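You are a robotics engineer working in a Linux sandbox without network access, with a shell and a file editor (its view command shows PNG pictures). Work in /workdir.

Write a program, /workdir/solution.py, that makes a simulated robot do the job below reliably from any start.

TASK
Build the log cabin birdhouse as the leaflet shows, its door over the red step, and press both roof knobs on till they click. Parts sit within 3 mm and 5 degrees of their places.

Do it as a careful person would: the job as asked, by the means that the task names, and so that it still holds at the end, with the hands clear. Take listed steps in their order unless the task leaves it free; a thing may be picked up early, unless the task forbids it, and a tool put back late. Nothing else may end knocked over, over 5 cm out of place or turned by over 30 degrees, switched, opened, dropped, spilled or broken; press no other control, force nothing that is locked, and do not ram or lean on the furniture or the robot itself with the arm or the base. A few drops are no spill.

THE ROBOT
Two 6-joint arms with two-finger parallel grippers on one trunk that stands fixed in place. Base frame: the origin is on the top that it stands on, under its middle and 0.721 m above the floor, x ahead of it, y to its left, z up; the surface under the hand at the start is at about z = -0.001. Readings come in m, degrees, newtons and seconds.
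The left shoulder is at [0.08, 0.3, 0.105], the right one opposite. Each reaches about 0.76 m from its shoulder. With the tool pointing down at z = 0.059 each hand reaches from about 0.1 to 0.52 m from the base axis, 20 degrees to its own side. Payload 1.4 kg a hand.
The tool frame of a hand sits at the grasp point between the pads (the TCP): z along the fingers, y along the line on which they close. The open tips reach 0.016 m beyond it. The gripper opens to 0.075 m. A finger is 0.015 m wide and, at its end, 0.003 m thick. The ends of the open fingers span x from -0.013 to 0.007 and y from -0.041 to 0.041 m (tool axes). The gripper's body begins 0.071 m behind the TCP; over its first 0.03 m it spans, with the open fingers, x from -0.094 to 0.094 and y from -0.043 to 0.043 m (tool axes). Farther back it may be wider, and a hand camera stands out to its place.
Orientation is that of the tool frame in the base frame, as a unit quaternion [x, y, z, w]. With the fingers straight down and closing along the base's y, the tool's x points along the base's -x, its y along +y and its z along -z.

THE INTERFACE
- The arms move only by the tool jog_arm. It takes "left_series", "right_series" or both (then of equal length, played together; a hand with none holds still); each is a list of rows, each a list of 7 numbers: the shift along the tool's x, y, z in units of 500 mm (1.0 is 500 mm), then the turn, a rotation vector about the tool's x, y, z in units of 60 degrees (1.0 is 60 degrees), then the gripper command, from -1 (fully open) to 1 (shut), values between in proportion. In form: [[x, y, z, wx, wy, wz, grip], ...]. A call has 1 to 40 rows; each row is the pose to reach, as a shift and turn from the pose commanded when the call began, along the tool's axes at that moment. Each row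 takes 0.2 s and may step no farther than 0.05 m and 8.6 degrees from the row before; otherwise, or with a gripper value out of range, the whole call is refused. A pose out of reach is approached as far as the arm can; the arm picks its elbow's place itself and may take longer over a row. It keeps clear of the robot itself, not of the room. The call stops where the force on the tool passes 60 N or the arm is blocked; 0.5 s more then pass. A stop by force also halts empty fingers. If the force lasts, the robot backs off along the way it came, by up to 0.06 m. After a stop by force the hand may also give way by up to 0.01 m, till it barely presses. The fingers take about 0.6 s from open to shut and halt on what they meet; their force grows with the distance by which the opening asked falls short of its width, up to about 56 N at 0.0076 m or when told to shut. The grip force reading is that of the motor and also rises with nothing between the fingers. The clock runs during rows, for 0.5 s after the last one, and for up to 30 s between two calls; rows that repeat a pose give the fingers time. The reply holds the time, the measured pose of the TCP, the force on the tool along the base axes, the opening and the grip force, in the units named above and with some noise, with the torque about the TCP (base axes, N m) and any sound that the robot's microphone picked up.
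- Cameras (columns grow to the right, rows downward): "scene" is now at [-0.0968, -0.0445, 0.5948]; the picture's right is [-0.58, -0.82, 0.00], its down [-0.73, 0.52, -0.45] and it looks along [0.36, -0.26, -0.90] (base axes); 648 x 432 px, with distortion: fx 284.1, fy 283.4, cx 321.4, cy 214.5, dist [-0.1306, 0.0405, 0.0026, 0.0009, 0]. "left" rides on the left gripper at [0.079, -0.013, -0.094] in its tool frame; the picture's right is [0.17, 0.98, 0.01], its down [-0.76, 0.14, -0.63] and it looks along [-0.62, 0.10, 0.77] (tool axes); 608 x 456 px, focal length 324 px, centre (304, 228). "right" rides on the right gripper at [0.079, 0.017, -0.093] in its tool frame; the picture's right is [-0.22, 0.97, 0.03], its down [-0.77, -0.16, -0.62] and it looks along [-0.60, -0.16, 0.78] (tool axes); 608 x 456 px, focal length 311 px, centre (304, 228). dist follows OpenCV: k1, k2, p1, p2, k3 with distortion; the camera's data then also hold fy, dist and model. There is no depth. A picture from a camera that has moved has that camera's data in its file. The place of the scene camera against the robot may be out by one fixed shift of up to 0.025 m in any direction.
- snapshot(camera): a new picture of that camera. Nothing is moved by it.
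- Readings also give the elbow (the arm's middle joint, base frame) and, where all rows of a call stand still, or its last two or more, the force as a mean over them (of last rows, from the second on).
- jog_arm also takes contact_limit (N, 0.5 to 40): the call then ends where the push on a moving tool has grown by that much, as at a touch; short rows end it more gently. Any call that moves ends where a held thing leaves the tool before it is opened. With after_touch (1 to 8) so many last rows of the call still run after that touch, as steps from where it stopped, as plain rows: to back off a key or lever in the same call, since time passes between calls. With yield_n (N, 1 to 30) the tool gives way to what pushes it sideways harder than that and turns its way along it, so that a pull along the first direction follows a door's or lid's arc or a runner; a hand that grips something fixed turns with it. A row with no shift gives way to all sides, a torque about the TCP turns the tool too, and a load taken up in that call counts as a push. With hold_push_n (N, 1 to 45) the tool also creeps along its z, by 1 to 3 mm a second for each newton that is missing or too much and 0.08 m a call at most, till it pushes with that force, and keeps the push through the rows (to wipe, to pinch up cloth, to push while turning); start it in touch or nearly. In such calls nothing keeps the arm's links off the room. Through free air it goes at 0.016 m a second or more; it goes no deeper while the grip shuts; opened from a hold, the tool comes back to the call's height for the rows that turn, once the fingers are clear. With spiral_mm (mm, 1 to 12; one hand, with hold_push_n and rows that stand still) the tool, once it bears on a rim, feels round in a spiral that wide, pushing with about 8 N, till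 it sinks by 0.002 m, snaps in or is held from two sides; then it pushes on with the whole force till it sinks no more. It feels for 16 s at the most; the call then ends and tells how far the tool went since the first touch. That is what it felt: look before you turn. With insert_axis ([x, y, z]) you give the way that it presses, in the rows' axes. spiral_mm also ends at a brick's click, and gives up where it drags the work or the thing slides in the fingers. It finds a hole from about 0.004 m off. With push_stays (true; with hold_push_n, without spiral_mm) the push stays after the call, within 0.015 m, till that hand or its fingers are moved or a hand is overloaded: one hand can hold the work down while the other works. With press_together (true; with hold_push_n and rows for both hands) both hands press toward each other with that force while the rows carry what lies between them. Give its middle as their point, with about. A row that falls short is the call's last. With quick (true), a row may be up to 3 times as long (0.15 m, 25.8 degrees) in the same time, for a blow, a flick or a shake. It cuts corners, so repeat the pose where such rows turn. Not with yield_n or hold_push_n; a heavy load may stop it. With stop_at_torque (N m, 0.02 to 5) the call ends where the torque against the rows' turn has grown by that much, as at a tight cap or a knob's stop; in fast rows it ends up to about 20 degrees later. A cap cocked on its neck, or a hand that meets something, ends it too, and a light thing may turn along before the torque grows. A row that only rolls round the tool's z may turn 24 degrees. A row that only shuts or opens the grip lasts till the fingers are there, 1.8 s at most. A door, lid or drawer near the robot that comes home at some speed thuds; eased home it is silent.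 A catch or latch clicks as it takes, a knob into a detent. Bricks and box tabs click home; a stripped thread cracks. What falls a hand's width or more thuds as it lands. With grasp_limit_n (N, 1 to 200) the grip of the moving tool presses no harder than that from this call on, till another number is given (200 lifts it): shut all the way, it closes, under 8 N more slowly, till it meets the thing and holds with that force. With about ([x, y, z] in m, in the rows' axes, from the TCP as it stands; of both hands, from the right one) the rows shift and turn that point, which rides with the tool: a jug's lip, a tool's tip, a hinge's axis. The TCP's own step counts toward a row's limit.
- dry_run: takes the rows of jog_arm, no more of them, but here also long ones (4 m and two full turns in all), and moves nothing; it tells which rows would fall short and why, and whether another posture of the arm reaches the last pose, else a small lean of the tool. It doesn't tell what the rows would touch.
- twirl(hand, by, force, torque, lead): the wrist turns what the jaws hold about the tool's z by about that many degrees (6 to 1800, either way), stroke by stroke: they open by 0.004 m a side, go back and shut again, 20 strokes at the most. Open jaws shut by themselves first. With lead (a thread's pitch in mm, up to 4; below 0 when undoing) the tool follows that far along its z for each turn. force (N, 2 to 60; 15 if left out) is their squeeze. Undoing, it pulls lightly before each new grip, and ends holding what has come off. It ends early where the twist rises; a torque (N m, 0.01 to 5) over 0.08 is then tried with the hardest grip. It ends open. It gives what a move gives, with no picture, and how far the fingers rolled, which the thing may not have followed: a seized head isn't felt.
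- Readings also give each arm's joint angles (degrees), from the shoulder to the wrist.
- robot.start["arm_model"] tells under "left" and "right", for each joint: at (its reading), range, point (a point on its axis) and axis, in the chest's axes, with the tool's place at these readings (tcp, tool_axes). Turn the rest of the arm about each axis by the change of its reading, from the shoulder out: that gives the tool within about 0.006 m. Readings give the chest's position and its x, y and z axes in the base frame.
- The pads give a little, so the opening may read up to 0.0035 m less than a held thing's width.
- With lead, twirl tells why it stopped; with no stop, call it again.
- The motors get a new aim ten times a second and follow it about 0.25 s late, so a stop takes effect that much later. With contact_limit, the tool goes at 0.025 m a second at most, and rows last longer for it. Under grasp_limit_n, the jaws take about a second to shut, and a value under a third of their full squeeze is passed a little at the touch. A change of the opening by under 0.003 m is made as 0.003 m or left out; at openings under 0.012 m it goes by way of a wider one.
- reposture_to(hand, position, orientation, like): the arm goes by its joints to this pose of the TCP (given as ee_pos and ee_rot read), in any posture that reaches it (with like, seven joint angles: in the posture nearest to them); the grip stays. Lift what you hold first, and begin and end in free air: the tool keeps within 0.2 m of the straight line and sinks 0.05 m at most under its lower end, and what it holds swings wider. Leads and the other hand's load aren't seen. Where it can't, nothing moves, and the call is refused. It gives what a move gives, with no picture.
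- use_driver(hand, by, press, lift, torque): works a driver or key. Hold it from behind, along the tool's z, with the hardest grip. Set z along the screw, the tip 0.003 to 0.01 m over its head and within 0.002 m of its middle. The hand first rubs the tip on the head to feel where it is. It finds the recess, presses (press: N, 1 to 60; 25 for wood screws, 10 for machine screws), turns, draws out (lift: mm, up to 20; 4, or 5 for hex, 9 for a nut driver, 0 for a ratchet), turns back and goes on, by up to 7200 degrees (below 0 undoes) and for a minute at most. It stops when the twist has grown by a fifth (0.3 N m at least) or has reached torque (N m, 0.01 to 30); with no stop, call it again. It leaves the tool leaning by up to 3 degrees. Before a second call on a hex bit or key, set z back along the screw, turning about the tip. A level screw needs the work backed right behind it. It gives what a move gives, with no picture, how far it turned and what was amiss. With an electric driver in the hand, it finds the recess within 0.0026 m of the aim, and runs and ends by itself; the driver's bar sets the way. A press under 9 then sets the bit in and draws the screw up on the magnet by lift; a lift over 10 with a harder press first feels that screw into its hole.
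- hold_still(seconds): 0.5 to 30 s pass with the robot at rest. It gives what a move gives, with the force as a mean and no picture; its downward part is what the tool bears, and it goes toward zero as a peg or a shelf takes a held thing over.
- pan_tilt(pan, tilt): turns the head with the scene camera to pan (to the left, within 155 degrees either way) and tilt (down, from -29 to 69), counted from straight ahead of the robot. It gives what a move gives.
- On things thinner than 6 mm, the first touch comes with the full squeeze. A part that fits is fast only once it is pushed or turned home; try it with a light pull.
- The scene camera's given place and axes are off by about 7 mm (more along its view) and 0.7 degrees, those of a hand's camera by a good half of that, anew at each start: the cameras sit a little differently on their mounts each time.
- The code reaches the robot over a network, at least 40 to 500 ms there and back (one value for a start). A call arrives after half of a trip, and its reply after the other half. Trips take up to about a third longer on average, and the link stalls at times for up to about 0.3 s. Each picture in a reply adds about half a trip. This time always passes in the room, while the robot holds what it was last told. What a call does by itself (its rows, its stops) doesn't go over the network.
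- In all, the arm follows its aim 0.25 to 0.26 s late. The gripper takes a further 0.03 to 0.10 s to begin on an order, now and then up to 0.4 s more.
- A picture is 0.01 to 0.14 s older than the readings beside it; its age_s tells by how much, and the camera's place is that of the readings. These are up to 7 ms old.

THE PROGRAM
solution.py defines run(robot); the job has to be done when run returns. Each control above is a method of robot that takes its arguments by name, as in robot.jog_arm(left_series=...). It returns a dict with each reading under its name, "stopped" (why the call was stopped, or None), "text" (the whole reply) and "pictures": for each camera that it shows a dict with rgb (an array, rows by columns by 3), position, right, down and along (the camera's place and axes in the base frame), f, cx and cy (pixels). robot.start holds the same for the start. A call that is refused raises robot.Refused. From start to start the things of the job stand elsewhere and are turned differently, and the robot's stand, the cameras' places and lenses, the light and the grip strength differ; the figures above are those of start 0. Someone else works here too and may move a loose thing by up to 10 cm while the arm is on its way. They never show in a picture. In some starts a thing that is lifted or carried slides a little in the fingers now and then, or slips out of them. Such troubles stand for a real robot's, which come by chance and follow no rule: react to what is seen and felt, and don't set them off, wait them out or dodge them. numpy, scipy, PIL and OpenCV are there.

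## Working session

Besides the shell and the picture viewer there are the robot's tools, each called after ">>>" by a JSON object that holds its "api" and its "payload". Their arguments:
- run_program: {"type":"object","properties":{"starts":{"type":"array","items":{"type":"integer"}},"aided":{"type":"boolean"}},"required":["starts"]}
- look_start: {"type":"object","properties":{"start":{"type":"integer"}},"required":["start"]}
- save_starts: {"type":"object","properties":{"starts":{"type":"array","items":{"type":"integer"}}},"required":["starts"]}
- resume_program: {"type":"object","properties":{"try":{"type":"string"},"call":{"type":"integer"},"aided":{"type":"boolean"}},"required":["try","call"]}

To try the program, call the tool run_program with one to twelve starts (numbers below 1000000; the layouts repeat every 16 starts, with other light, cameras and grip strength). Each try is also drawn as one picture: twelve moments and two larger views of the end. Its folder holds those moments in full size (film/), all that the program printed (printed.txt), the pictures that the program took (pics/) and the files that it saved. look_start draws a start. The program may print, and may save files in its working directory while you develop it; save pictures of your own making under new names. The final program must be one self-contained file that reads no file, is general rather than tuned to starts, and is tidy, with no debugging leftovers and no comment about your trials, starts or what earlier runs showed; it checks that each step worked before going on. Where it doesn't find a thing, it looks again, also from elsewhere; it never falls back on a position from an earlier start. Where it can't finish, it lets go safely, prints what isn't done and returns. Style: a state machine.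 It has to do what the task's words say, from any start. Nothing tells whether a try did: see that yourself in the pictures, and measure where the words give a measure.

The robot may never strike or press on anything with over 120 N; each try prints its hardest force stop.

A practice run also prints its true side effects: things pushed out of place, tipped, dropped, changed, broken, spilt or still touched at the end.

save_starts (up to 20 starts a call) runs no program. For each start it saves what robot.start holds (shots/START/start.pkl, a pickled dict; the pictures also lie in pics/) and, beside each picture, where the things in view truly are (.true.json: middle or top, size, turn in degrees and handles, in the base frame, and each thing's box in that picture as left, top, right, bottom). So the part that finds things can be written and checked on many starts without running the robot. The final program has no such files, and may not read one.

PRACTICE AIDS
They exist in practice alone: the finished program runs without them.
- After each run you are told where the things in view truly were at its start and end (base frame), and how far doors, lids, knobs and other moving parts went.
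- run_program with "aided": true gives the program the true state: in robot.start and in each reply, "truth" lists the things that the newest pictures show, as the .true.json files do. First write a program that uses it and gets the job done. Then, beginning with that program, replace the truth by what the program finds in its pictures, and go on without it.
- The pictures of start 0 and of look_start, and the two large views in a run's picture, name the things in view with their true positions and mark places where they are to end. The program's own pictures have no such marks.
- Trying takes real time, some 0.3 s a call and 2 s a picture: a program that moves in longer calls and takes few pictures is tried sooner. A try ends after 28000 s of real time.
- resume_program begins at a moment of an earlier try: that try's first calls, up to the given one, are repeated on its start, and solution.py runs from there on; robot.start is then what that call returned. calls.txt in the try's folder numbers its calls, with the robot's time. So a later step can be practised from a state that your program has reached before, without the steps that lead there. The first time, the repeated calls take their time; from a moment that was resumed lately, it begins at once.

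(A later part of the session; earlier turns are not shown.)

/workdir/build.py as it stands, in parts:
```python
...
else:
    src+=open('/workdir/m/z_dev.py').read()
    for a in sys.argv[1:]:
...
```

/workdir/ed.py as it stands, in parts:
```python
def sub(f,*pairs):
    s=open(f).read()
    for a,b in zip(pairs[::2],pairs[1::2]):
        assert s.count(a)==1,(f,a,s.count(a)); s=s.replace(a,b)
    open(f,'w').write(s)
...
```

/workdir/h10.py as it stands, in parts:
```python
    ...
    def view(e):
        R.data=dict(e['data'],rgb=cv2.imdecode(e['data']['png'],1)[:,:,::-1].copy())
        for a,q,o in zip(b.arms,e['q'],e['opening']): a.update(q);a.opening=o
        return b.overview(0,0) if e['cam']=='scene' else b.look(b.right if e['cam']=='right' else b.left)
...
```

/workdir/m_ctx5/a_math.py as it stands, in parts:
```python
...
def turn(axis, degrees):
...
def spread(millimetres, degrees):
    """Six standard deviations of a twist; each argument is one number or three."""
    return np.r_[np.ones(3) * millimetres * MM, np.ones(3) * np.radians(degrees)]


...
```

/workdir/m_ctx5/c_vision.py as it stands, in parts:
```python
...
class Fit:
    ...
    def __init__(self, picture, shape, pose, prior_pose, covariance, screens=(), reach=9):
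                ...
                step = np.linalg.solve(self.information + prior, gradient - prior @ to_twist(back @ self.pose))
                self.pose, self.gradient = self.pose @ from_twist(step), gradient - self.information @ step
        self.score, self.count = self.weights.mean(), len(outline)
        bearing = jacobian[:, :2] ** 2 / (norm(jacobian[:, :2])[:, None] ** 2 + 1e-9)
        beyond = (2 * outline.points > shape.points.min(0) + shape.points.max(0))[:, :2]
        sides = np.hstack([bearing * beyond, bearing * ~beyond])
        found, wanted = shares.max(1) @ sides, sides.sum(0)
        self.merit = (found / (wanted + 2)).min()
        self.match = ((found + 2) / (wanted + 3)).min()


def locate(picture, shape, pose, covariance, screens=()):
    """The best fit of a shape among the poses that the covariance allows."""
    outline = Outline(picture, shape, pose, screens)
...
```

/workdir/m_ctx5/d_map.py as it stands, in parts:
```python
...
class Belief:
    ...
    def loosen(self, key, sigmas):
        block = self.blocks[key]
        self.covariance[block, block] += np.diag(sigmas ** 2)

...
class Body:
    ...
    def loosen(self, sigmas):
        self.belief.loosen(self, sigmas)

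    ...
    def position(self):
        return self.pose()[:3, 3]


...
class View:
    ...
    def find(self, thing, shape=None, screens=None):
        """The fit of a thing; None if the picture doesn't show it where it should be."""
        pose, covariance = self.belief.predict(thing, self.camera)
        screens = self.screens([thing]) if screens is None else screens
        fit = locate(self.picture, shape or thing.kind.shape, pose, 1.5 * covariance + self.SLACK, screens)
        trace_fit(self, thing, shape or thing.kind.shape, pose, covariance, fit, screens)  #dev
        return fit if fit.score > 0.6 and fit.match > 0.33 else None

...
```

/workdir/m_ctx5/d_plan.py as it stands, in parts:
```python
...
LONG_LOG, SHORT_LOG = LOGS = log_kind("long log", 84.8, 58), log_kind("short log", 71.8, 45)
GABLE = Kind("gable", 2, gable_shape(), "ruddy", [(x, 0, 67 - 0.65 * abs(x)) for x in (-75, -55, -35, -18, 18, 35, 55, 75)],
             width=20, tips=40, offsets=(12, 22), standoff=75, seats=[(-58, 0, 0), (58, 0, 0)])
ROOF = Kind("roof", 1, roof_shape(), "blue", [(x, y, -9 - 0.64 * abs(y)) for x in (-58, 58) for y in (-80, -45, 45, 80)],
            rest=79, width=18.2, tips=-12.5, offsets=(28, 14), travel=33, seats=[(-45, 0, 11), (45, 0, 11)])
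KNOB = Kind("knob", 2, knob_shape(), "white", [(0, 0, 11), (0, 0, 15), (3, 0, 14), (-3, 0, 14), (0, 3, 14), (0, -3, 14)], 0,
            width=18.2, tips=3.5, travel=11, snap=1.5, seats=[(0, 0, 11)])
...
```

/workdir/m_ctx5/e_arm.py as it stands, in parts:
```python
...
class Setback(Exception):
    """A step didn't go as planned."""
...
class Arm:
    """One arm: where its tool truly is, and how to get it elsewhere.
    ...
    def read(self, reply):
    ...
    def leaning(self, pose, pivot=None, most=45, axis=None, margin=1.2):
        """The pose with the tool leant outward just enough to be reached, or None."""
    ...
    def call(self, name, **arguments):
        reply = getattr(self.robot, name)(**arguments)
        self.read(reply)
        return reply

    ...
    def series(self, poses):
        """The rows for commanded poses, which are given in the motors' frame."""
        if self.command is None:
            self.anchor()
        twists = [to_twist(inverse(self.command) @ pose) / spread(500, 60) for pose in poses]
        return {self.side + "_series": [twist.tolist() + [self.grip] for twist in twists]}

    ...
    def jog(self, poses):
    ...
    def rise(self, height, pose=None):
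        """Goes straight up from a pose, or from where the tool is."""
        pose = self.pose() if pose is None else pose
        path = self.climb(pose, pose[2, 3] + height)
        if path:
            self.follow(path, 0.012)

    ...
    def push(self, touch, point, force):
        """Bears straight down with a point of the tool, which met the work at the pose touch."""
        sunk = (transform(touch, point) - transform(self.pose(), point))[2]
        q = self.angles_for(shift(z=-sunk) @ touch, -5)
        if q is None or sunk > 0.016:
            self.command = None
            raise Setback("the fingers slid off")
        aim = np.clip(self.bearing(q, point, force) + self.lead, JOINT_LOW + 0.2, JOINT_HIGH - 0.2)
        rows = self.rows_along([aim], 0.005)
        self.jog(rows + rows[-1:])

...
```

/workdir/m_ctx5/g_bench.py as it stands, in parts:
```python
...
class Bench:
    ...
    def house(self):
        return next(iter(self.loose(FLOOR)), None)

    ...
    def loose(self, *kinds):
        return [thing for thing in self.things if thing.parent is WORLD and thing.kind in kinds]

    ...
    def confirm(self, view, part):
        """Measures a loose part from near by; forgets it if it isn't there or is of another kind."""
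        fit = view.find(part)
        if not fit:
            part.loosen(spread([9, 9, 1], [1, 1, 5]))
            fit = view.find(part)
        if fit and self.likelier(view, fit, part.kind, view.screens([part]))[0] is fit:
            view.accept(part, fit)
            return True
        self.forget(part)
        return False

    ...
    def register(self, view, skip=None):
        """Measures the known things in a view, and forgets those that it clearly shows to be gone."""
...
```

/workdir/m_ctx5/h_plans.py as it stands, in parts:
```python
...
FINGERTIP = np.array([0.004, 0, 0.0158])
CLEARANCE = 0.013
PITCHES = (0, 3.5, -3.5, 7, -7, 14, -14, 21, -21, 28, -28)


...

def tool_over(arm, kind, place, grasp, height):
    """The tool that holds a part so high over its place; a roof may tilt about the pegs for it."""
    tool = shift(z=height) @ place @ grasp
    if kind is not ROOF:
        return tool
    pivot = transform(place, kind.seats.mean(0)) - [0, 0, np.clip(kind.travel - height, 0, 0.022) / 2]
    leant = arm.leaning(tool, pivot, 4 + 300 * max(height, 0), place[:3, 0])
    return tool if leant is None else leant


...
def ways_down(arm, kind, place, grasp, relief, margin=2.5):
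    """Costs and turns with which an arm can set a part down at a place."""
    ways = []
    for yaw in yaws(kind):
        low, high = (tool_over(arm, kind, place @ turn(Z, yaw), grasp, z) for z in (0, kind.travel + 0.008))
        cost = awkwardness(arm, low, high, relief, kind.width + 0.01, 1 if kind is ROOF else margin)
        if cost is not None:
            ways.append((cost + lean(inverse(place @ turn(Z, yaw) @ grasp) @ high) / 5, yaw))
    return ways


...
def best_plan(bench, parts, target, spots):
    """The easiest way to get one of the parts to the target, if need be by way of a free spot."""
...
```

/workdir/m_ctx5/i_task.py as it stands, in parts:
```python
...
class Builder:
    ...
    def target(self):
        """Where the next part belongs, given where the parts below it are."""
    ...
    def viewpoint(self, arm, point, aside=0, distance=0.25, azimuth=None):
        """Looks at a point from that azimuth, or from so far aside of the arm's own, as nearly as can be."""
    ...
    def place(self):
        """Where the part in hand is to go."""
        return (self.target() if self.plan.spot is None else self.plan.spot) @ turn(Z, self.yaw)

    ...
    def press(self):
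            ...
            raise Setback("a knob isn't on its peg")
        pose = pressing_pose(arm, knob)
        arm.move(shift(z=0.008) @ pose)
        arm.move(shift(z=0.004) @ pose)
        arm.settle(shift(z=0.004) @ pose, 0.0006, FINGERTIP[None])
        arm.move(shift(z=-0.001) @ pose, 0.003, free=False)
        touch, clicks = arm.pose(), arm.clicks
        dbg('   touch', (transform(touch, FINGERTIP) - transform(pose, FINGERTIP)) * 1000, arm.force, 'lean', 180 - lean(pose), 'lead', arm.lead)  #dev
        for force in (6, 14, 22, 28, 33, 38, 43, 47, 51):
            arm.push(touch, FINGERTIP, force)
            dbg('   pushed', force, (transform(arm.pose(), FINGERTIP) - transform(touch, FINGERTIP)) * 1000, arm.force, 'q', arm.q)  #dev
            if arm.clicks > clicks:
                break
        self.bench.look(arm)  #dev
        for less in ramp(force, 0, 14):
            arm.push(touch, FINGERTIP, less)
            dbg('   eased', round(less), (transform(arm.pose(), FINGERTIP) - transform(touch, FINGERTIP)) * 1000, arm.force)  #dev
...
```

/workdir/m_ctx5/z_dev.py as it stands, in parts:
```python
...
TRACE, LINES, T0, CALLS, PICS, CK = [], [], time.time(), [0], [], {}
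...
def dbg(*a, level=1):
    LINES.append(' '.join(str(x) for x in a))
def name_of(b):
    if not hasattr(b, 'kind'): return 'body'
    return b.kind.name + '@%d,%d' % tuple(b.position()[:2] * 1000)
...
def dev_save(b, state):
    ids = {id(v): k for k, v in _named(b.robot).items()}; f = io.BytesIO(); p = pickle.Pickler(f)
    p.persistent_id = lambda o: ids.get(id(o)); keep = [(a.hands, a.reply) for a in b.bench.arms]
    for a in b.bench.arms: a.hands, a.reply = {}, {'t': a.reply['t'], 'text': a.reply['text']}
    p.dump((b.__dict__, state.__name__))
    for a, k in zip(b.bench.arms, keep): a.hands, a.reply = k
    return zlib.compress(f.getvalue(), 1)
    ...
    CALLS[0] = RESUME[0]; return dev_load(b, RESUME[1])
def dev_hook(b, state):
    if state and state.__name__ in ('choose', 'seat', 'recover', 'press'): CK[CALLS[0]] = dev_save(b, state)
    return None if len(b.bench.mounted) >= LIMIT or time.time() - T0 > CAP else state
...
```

```bash
cd /workdir && for r in runs/015_start{35,37,44} runs/016_start{50,52,54,55,56,57,59,61,62,63}; do echo "$(basename $r) $(grep '^final' $r/printed.txt)"; python - $r <<'E'
import sys,re,numpy as np
L=open(sys.argv[1]+'/dbg.txt').read().splitlines()
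F=[l for l in L if l.startswith('FINAL')];W=[l for l in L if l.strip().startswith('WALL')]
if F:
    f=eval(F[0][6:]);names=['short log 5','short log 6','door gable','plain gable','roof']
    print('   true',' '.join('%4.1f,%4.1f,%4.1f |'%tuple(f[n][:3]) if n in f else '?' for n in names))
    w=eval(W[-1].strip()[5:]);print('   est ',' '.join('%4.1f,%4.1f,%4.1f |'%tuple(x) for x in w if len(x)==3))
E
done
```

```text
015_start35 final 12 worst 1.7 {'roof': [0.9, 1.2, 0.0], 'knob 2': [1.6, -0.4, 0.5], 'knob 1': [0.6, -0.1, 0.5]}
015_start37 final 12 worst 2.0 {'roof': [-1.3, -0.0, 0.0], 'knob 2': [-0.0, -1.0, 0.5], 'knob 1': [-1.5, -1.0, 0.5]}
015_start44 final 9 worst 1.6 {'roof': [0.3, 1.3, 0.0], 'knob 2': [-0.5, -0.3, 0.5], 'knob 1': [0.6, -0.3, 0.5]}
016_start50 final 17 worst short log 6 [1.1, -2.1, -0.5] 
   true  1.4,-1.0,-0.5 |  1.1,-2.1,-0.5 |  0.3,-1.3,-0.5 |  1.2,-1.7,-0.5 |  0.8,-1.0, 0.0 |
   est   0.7, 0.1,-0.2 |  0.9,-1.5,-0.2 |  0.0,-0.9,-0.0 |  0.8,-1.0,-0.1 |  0.1, 0.0,-0.3 |  0.1,-0.6, 0.1 |  0.7,-0.3, 0.1 |
016_start52 final 16 worst long log 5 [2.1, 0.4, -0.5] 
   true  0.9, 0.4,-0.5 |  1.7,-0.0,-0.5 |  1.2,-0.0,-0.5 |  0.5,-0.1,-0.5 |  0.6, 1.5, 0.0 |
   est   0.3, 0.3,-0.0 |  0.3, 0.8,-0.0 |  0.3, 1.0, 0.1 | -0.3, 1.3,-0.1 | -0.4, 0.8,-0.1 |  0.3,-0.5, 0.2 | -0.5,-0.0, 0.3 |
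016_start54 final 17 worst long log 5 [-1.5, 0.4, -0.5] 
   true -0.7, 0.8,-0.5 | -0.0,-0.5,-0.5 | -0.7,-0.8,-0.5 |  0.8,-0.1,-0.5 | -0.7, 0.7, 0.0 |
   est  -0.4, 0.1,-0.1 | -0.3,-1.2,-0.0 | -0.5,-0.9, 0.0 | -0.1,-0.9,-0.0 | -0.3, 0.0,-0.2 |  0.1,-1.5, 0.1 |  0.5,-0.9, 0.1 |
016_start55 final 17 worst short log 4 [0.7, -0.8, -0.5] 
   true  1.0, 0.1,-0.5 |  0.6, 0.2,-0.5 |  1.0,-0.1,-0.5 |  0.6, 0.4,-0.5 |  0.4,-0.9, 0.0 |
   est   1.3, 0.7,-0.1 |  1.1, 0.7,-0.0 |  0.8, 0.4, 0.0 |  1.3, 0.7,-0.0 |  1.4,-0.1,-0.1 |  1.2, 0.3, 0.2 |  1.3, 0.9, 0.2 |
016_start56 final 17 worst knob 2 [1.4, -0.7, -0.5] 
   true  0.5, 0.1,-0.5 |  1.4,-0.1,-0.5 |  1.4,-0.4,-0.5 |  0.5, 0.4,-0.5 |  1.0, 0.0, 0.0 |
   est   0.4,-0.5,-0.0 |  0.7,-0.5,-0.0 |  0.8,-0.9, 0.0 |  0.2,-0.1,-0.1 |  0.6,-0.6,-0.2 |  1.0,-0.8, 0.1 |  0.0,-0.2, 0.3 |
016_start57 final 16 worst plain gable [2.0, -1.0, -0.5] 
   true  1.7, 1.0,-0.5 |  1.7,-1.0,-0.5 |  1.5, 0.0,-0.5 |  2.0,-1.0,-0.5 |  0.7,-1.0, 0.0 |
   est   1.4, 0.8,-0.2 |  1.7, 0.1,-0.1 |  1.4, 0.2,-0.0 |  1.0, 0.4,-0.0 |  0.7,-0.5,-0.1 |  1.4, 0.1,-0.0 |  0.9,-0.0, 0.3 |
016_start59 final 17 worst short log 4 [0.8, -2.1, 0.5] 
   true  0.7,-1.0, 0.5 | -0.2,-2.0, 0.5 | -0.6,-1.0, 0.5 |  1.1,-1.0, 0.5 |  0.8,-0.0, 0.0 |
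   est  -1.2,-1.1,-0.1 | -1.2,-2.6,-0.1 | -2.2,-1.5, 0.0 | -1.1,-1.5,-0.1 | -0.7,-0.5,-0.1 | -1.5,-1.5, 0.2 | -0.8,-1.4, 0.1 |
016_start61 final 17 worst short log 2 [-0.4, 1.4, 0.5] 
   true -0.4,-0.8, 0.5 | -0.1, 0.4, 0.5 |  0.2,-0.6, 0.5 | -0.5,-0.8, 0.5 | -0.4, 0.3, 0.0 |
   est   0.8, 0.2,-0.2 |  0.5, 0.0,-0.3 |  0.2, 0.4,-0.0 |  0.8,-0.3,-0.0 |  0.3, 0.5,-0.3 |  0.0, 0.2, 0.5 |  0.7,-0.4, 0.3 |
016_start62 final 17 worst roof [0.4, 1.5, 0.0] 
   true  0.7, 0.8,-0.5 |  0.2,-0.1,-0.5 |  0.8,-0.1,-0.5 |  0.1, 0.7,-0.5 |  0.4, 1.5, 0.0 |
   est   0.6, 0.8,-0.0 |  0.9, 0.4, 0.1 |  1.1, 0.5,-0.0 |  0.7, 0.3,-0.0 |  1.0, 0.9,-0.2 |  1.0,-0.2, 0.3 |  0.7, 0.1, 0.4 |
016_start63 final 17 worst short log 4 [1.2, -1.1, 0.5] 
   true  1.1, 1.0, 0.5 |  1.2,-1.1, 0.5 |  1.0, 0.2, 0.5 |  1.3,-0.3, 0.5 |  1.6, 0.1, 0.0 |
   est  -0.9, 0.6,-0.1 | -0.6,-0.7,-0.2 | -0.7, 0.2,-0.0 |  0.1,-0.1,-0.0 |  0.2,-0.1,-0.2 | -0.4, 0.3, 0.2 |  0.3,-0.1, 0.1 |
```

```bash
cd /workdir && cat ed.py && python - <<'E'
from ed import *
sub('m/d_map.py',"return fit if fit.score > 0.6 and fit.match > 0.33 else None","return fit if fit.score > 0.6 and (fit.match > 0.33 or fit.score + fit.match > 1.08) else None")
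sub('m/g_bench.py',"""        fit = view.find(part)
        if not fit:
            part.loosen(spread([9, 9, 1], [1, 1, 5]))
            fit = view.find(part)
        if fit and""","""        fit = view.find(part)
        if not (fit and fit.is_clear()):
            part.loosen(spread([12, 9, 1], [1, 1, 5]))
            farther = view.find(part)
            fit = farther if farther and farther.is_clear() else fit
        if fit and""")
sub('m/c_vision.py',"""        self.match = ((found + 2) / (wanted + 3)).min()
""","""        self.match = ((found + 2) / (wanted + 3)).min()

    def is_clear(self):
        return self.score + self.match > 1.22
""")
E
grep -n "isn't in its place" runs/016_start63/dbg.txt; n=$(grep -n "isn't in its place" runs/016_start63/dbg.txt | head -1 | cut -d: -f1); sed -n "$((n-8)),$((n+6))p" runs/016_start63/dbg.txt | grep -v settle | cut -c1-170;  n=$(grep -n "as it is held" runs/016_start63/dbg.txt | head -1 | cut -d: -f1); sed -n "$((n-10)),$((n+8))p" runs/016_start63/dbg.txt | grep -v settle | cut -c1-170; n=$(grep -n "slid off" runs/016_start61/dbg.txt | head -1 | cut -d: -f1); sed -n "$((n-18)),$((n+22))p" runs/016_start61/dbg.txt | grep -v settle | cut -c1-150
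```

```text
def sub(f,*pairs):
    s=open(f).read()
    for a,b in zip(pairs[::2],pairs[1::2]):
        assert s.count(a)==1,(f,a,s.count(a)); s=s.replace(a,b)
    open(f,'w').write(s)
def between(f,a,b,new):
    s=open(f).read();i=s.index(a);j=s.index(b,i) if b else len(s);open(f,'w').write(s[:i]+new+s[j:])
860:!! SETBACK the gable isn't in its place
== release plain gable t=767 call 523
   plumb [-0.7  2.   0.7 -0.   1.7  0.7]
     fit 91 floor@228,-335 n=982 sc=0.74 m=0.50 [ 2.8 -1.3 -1.1 -0.  -0.4 -0.1] sd [1.4 1.4 0.8 0.3 0.3 0.5]
     fit 91 floor@228,-335 n=108 sc=0.80 m=0.62 [ 1.7 -1.  -0.5 -0.  -0.1  0.2] sd [1.  1.  0.7 0.2 0.2 0.4]
     fit 91 short log@212,-391 n=109 sc=0.81 m=0.69 [ 0.3  0.  -0.3  0.  -0.2 -0.6] sd [1.1 1.  0.6 0.6 0.2 0.6]
     fit 91 short log@248,-281 n=68 sc=0.85 m=0.75 [ 0.8  0.1 -0.4  0.  -0.1  0. ] sd [0.5 0.4 0.6 0.7 0.2 0.3]
     fit 91 gable@186,-321 n=142 sc=0.81 m=0.31 [-0.5 -0.2 -1.1 -0.1 -0.1 -0.3] sd [1.6 1.5 2.  3.  1.5 1. ]
!! SETBACK the gable isn't in its place
== recover plain gable t=776 call 529
== choose plain gable t=779 call 530
   plan right gable@186,-321 0.77 180 [14.   0.  55.8] 0 False
== approach plain gable t=779 call 530
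     fit 92 gable@186,-321 n=163 sc=0.83 m=0.72 [ 0.   0.1 -0.2  0.  -0.3  0.3] sd [3.3 3.1 3.1 4.  4.  4. ]
     fit 92 knob@175,-124 n=71 sc=0.78 m=0.70 [-0.3 -1.  -1.1  0.   0.   0.1] sd [1.4 1.  1.2 0.5 0.5 4.7]
== choose roof t=814 call 557
   plan right roof@-38,-513 0.44 0 [30.5  0.   3.6] 4 False
== approach roof t=814 call 557
     fit 97 roof@-38,-513 n=342 sc=0.83 m=0.73 [-0.8 -3.   0.2 -0.3  0.5 -0. ] sd [0.9 0.9 1.1 0.3 0.3 0.3]
== grasp roof t=823 call 561
   at pick [-0.3 -0.4 -2.7  0.  -0.3  0.3]
   width 0.0175
== carry roof t=833 call 568
!! SETBACK the roof can't be set down as it is held
== recover roof t=833 call 568
== carry roof t=835 call 569
!! SETBACK the roof can't be set down as it is held
== recover roof t=835 call 569
== put_back roof t=836 call 570
== carry roof t=836 call 570
     fit 98 roof@-33,-494 n=255 sc=0.78 m=0.58 [-0.1 -0.1  0.5  0.1  0.1  0.4] sd [1.9 0.4 2.  1.5 1.8 0.5]
== set_down roof t=839 call 573
== choose  t=1016 call 700
== press  t=1016 call 700
     fit 115 floor@380,-315 n=338 sc=0.72 m=0.50 [ 0.6 -1.2 -1.7 -0.2  0.1  0. ] sd [1.  0.9 0.6 0.2 0.2 0.5]
     fit 115 floor@380,-315 n=0 sc=0.00 m=0.00 [0. 0. 0. 0. 0. 0.] sd [0.8 0.8 0.6 0.2 0.2 0.4]
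     fit 115 knob@391,-271 n=56 sc=0.67 m=0.54 [ 0.1 -1.5  0.5  0.1 -0.  -0. ] sd [0.9 0.7 0.9 0.9 0.3 0.6]
   touch [-1.1 -0.8  0.7] [3.7 0.9 2.3] lean 10.000000000000028 lead [-0.1 -1.   0.3 -0.1 -0.1 -0.1]
   pushed 6 [-0.5 -0.5 -1.6] [-1.3  0.4  3.3] q [ 5.  16.7 67.8 80.4 87.9 -2.9]
   pushed 14 [-0.5  0.4 -3.1] [-0.3 -0.1 11. ] q [ 5.2 16.8 67.9 80.4 87.9 -3. ]
   pushed 22 [-0.5  0.  -4.6] [-1.  -0.5 18.2] q [ 5.1 16.7 68.5 79.9 87.8 -3. ]
   pushed 28 [-2.1 -0.5 -6.6] [-3.1 -0.6 21.8] q [ 5.  16.5 69.2 79.8 87.7 -3. ]
   pushed 33 [ -2.5   0.3 -11.4] [-0.9 -0.3 27.3] q [ 5.1 16.7 70.1 79.2 87.7 -3. ]
   pushed 38 [ -2.1  -0.1 -13.1] [-1.4  0.6 33.3] q [ 5.1 16.1 71.4 78.1 87.9 -2.9]
   pushed 43 [ -1.4  -0.4 -14.7] [-4.7  0.  35.4] q [ 5.  15.9 72.  77.4 87.7 -3. ]
   pushed 47 [ -1.1   0.2 -15.1] [-0.3  0.3 43.5] q [ 5.1 15.7 72.3 77.  87.7 -3. ]
   SAID heard: snap ['heard']
   pushed 51 [ -0.1   0.  -16.3] [-3.6 -0.7 43.6] q [ 4.9 15.7 72.6 76.6 87.5 -3.1]
!! SETBACK the fingers slid off
== recover  t=1044 call 718
== choose  t=1048 call 720
== inspect  t=1048 call 720
     fit 117 floor@380,-315 n=350 sc=0.77 m=0.64 [ 0.5 -0.3 -0.3 -0.2 -0.  -0. ] sd [1.3 1.2 0.7 0.2 0.3 0.4]
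     fit 117 floor@380,-315 n=27 sc=0.86 m=0.67 [ 0.2  0.2  0.   0.  -0.  -0.1] sd [1.  1.  0.7 0.2 0.2 0.4]
     fit 117 roof@380,-315 n=209 sc=0.84 m=0.69 [-0.2 -0.3 -0.4 -0.1  0.2 -0.2] sd [1.8 2.  0.7 0.3 0.2 1.1]
     fit 117 knob@370,-360 n=38 sc=0.67 m=0.54 [ 0.3  0.6  0.1 -0.   0.   0.1] sd [1.3 1.1 0.7 0.8 0.3 0.7]
     fit 117 knob@391,-272 n=69 sc=0.68 m=0.52 [-0.2  0.2  0.1  0.3  0.   0. ] sd [0.9 0.6 0.7 0.8 0.3 0.5]
   WALL [[0.7, -0.2, -0.2], [0.4, -0.5, -0.3], [0.2, 0.0, -0.0], [0.8, -0.6, -0.0], [0.2, -0.1, -0.2], [0.2, -0.4, 0.2], [0.6, -0.8, 0.3]]
   TRUTH {'plain gable': [-0.5, -0.8, 0.5], 'roof': [-0.4, 0.3, 0.0], 'knob 2': [-0.5, -0.8, 0.5]}
     fit 118 floor@380,-315 n=649 sc=0.72 m=0.54 [ 0.1  0.9 -1.3 -0.2 -0.   0.2] sd [1.3 1.3 0.7 0.2 0.3 0.4]
     fit 118 floor@380,-315 n=98 sc=0.79 m=0.61 [-0.7  0.5 -0.2  0.3  0.1  0.6] sd [1.  1.  0.6 0.2 0.2 0.3]
     fit 118 roof@380,-315 n=295 sc=0.77 m=0.52 [ 1.6 -0.6 -1.7 -0.1 -0.1  0.2] sd [0.6 0.7 0.6 0.2 0.2 0.3]
     fit 118 knob@370,-359 n=76 sc=0.65 m=0.58 [-0.2  0.2  0.9  0.2 -0.  -0.1] sd [0.7 0.4 0.7 0.8 0.3 0.7]
     fit 118 knob@390,-272 n=69 sc=0.72 m=0.65 [ 0.1 -0.2 -0.1  0.3 -0.  -0. ] sd [0.6 0.4 0.6 0.7 0.2 0.5]
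   WALL [[0.8, 0.2, -0.2], [0.5, -0.1, -0.3], [0.2, 0.3, -0.0], [0.9, -0.4, -0.0], [0.3, 0.3, -0.2], [0.1, 0.1, 0.5], [0.7, -0.6, 0.2]]
   TRUTH {'plain gable': [-0.5, -0.8, 0.5], 'roof': [-0.4, 0.3, 0.0], 'knob 2': [-0.5, -0.8, 0.5]}
     fit 119 floor@380,-315 n=475 sc=0.77 m=0.65 [-0.  -0.8 -0.9 -0.2  0.  -0.3] sd [1.4 1.4 0.8 0.3 0.3 0.4]
     fit 119 floor@380,-315 n=61 sc=0.85 m=0.67 [ 0.2 -0.4  0.1  0.  -0.  -0.3] sd [1.  1.  0.7 0.2 0.2 0.3]
     fit 119 roof@380,-315 n=272 sc=0.83 m=0.70 [ 0.3 -0.  -0.9  0.   0.1 -0.1] sd [0.6 0.7 0.7 0.2 0.2 0.3]
     fit 119 knob@370,-358 n=70 sc=0.67 m=0.61 [-0.2  0.2  0.1 -0.1 -0.  -0. ] sd [0.4 0.4 0.6 0.7 0.3 0.7]
     fit 119 knob@391,-272 n=73 sc=0.61 m=0.39 [-0.   0.1  0.8 -0.   0.   0. ] sd [0.4 0.4 0.5 0.7 0.3 0.4]
```

```bash
cd /workdir && python - <<'E'
from ed import *
sub('m/e_arm.py',"sunk > 0.016","sunk > 0.021")
sub('m/i_task.py',"for force in (6, 14, 22, 28, 33, 38, 43, 47, 51):","for force in (6, 14, 22, 28, 33, 38, 43, 47, 51, 54, 57):")
sub('m/h_plans.py',"leant = arm.leaning(tool, pivot, 4 + 300 * max(height, 0), place[:3, 0])","leant = arm.leaning(tool, pivot, ROOF_TILT - margin + 300 * max(height, 0), place[:3, 0])",
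"def tool_over(arm, kind, place, grasp, height):","def tool_over(arm, kind, place, grasp, height, margin=0):",
"CLEARANCE = 0.013\n","CLEARANCE = 0.013\nROOF_TILT = 6.5\n",
"(tool_over(arm, kind, place @ turn(Z, yaw), grasp, z) for","(tool_over(arm, kind, place @ turn(Z, yaw), grasp, z, margin) for")
s=open('m/z_dev.py').read()
s=s.replace("def dev_hook(b, state):\n",'''DROP, DROPDATA, DROPSLOTS, DROPLOG, RNG = [None], False, None, [], [None]
_jog = Arm.jog
def _drop_jog(self, poses):
    if self.held and DROP[0] is not None:
        DROP[0] -= len(poses)
        if DROP[0] < 0:
            k = min(len(poses) + DROP[0], 30); DROP[0] = None; poses = poses[:k + 2]
            s = self.series(poses); rows = s[self.side + '_series']; wide = float(1 - 2 * (self.held.kind.width + 0.005) / 0.075)
            for r in rows[k:]: r[6] = wide
            rows += [rows[-1][:6] + [wide]] * 2 + [rows[-1][:6] + [1.0]] * 2
            self.call('jog_arm', **s); self.command = poses[-1]
            dbg('   DEVDROP', name_of(self.held), 'z', round(self.held.position()[2] * 1000))
            raise Setback('DEV drop')
    _jog(self, poses)
Arm.jog = _drop_jog
def dev_drops(b):
    bench = b.bench; real = b.target
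    order = [b.slot.kind, GABLE, KNOB, LONG_LOG, SHORT_LOG, GABLE, KNOB, LONG_LOG, SHORT_LOG, ROOF]
    for n, kind in enumerate(order):
        try:
            slot = next(s for s in b.slots if s.part is None and s.kind is kind)
            b.target = real if n == 0 else (lambda: bench.house.pose() @ slot.nominal)
            b.plan = best_plan(bench, bench.loose(kind), b.target(), b.spots)
            if b.plan is None or b.plan.arm is bench.left: continue
            state = b.approach; DROP[0] = int(RNG[0].integers(17, 32) if n == 0 else RNG[0].integers(4, 18))
            while state.__name__ in ('approach', 'grasp', 'carry') + ('seat',) * (n == 0): state = state()
            if bench.right.held: DROP[0] = 0; bench.right.jog([bench.right.command] * 2)
        except (Setback, b.robot.Refused, IndexError) as e:
            dbg('!!', e)
        DROP[0] = None; part = bench.right.held
        if part:
            pose = part.pose(); bench.right.held = None; bench.things.remove(part); kind.count -= 1; first = len(PICS); cks = []
            try:
                bench.right.rise(0.03)
                for aside, distance in ((0, 0.27), (50, 0.22)):
                    view = b.viewpoint(bench.right, pose[:3, 3] * [1, 1, 0], aside, distance)
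                    if view: bench.register(view); cks.append((len(PICS) - 1, dev_save(b, b.choose)))
            except (Setback, b.robot.Refused) as e: dbg('!!', e)
            DROPLOG.append((kind.name, pose, cks)); pickle.dump(DROPLOG, open('drops.pkl', 'wb'))
def dev_hook(b, state):
    if RNG[0] is None: RNG[:] = [np.random.default_rng(int(abs(b.bench.right.mount[0, 3]) * 1e9))]; RNG.append(int(RNG[0].integers(0, 7)))
    if DROPDATA and state and state.__name__ == 'choose' and len(b.bench.mounted) >= RNG[1]: return dev_drops(b)
''')
open('m/z_dev.py','w').write(s)
E
python build.py DROPDATA=True CAP=3000
```

```text
2315 lines 113 kB
```

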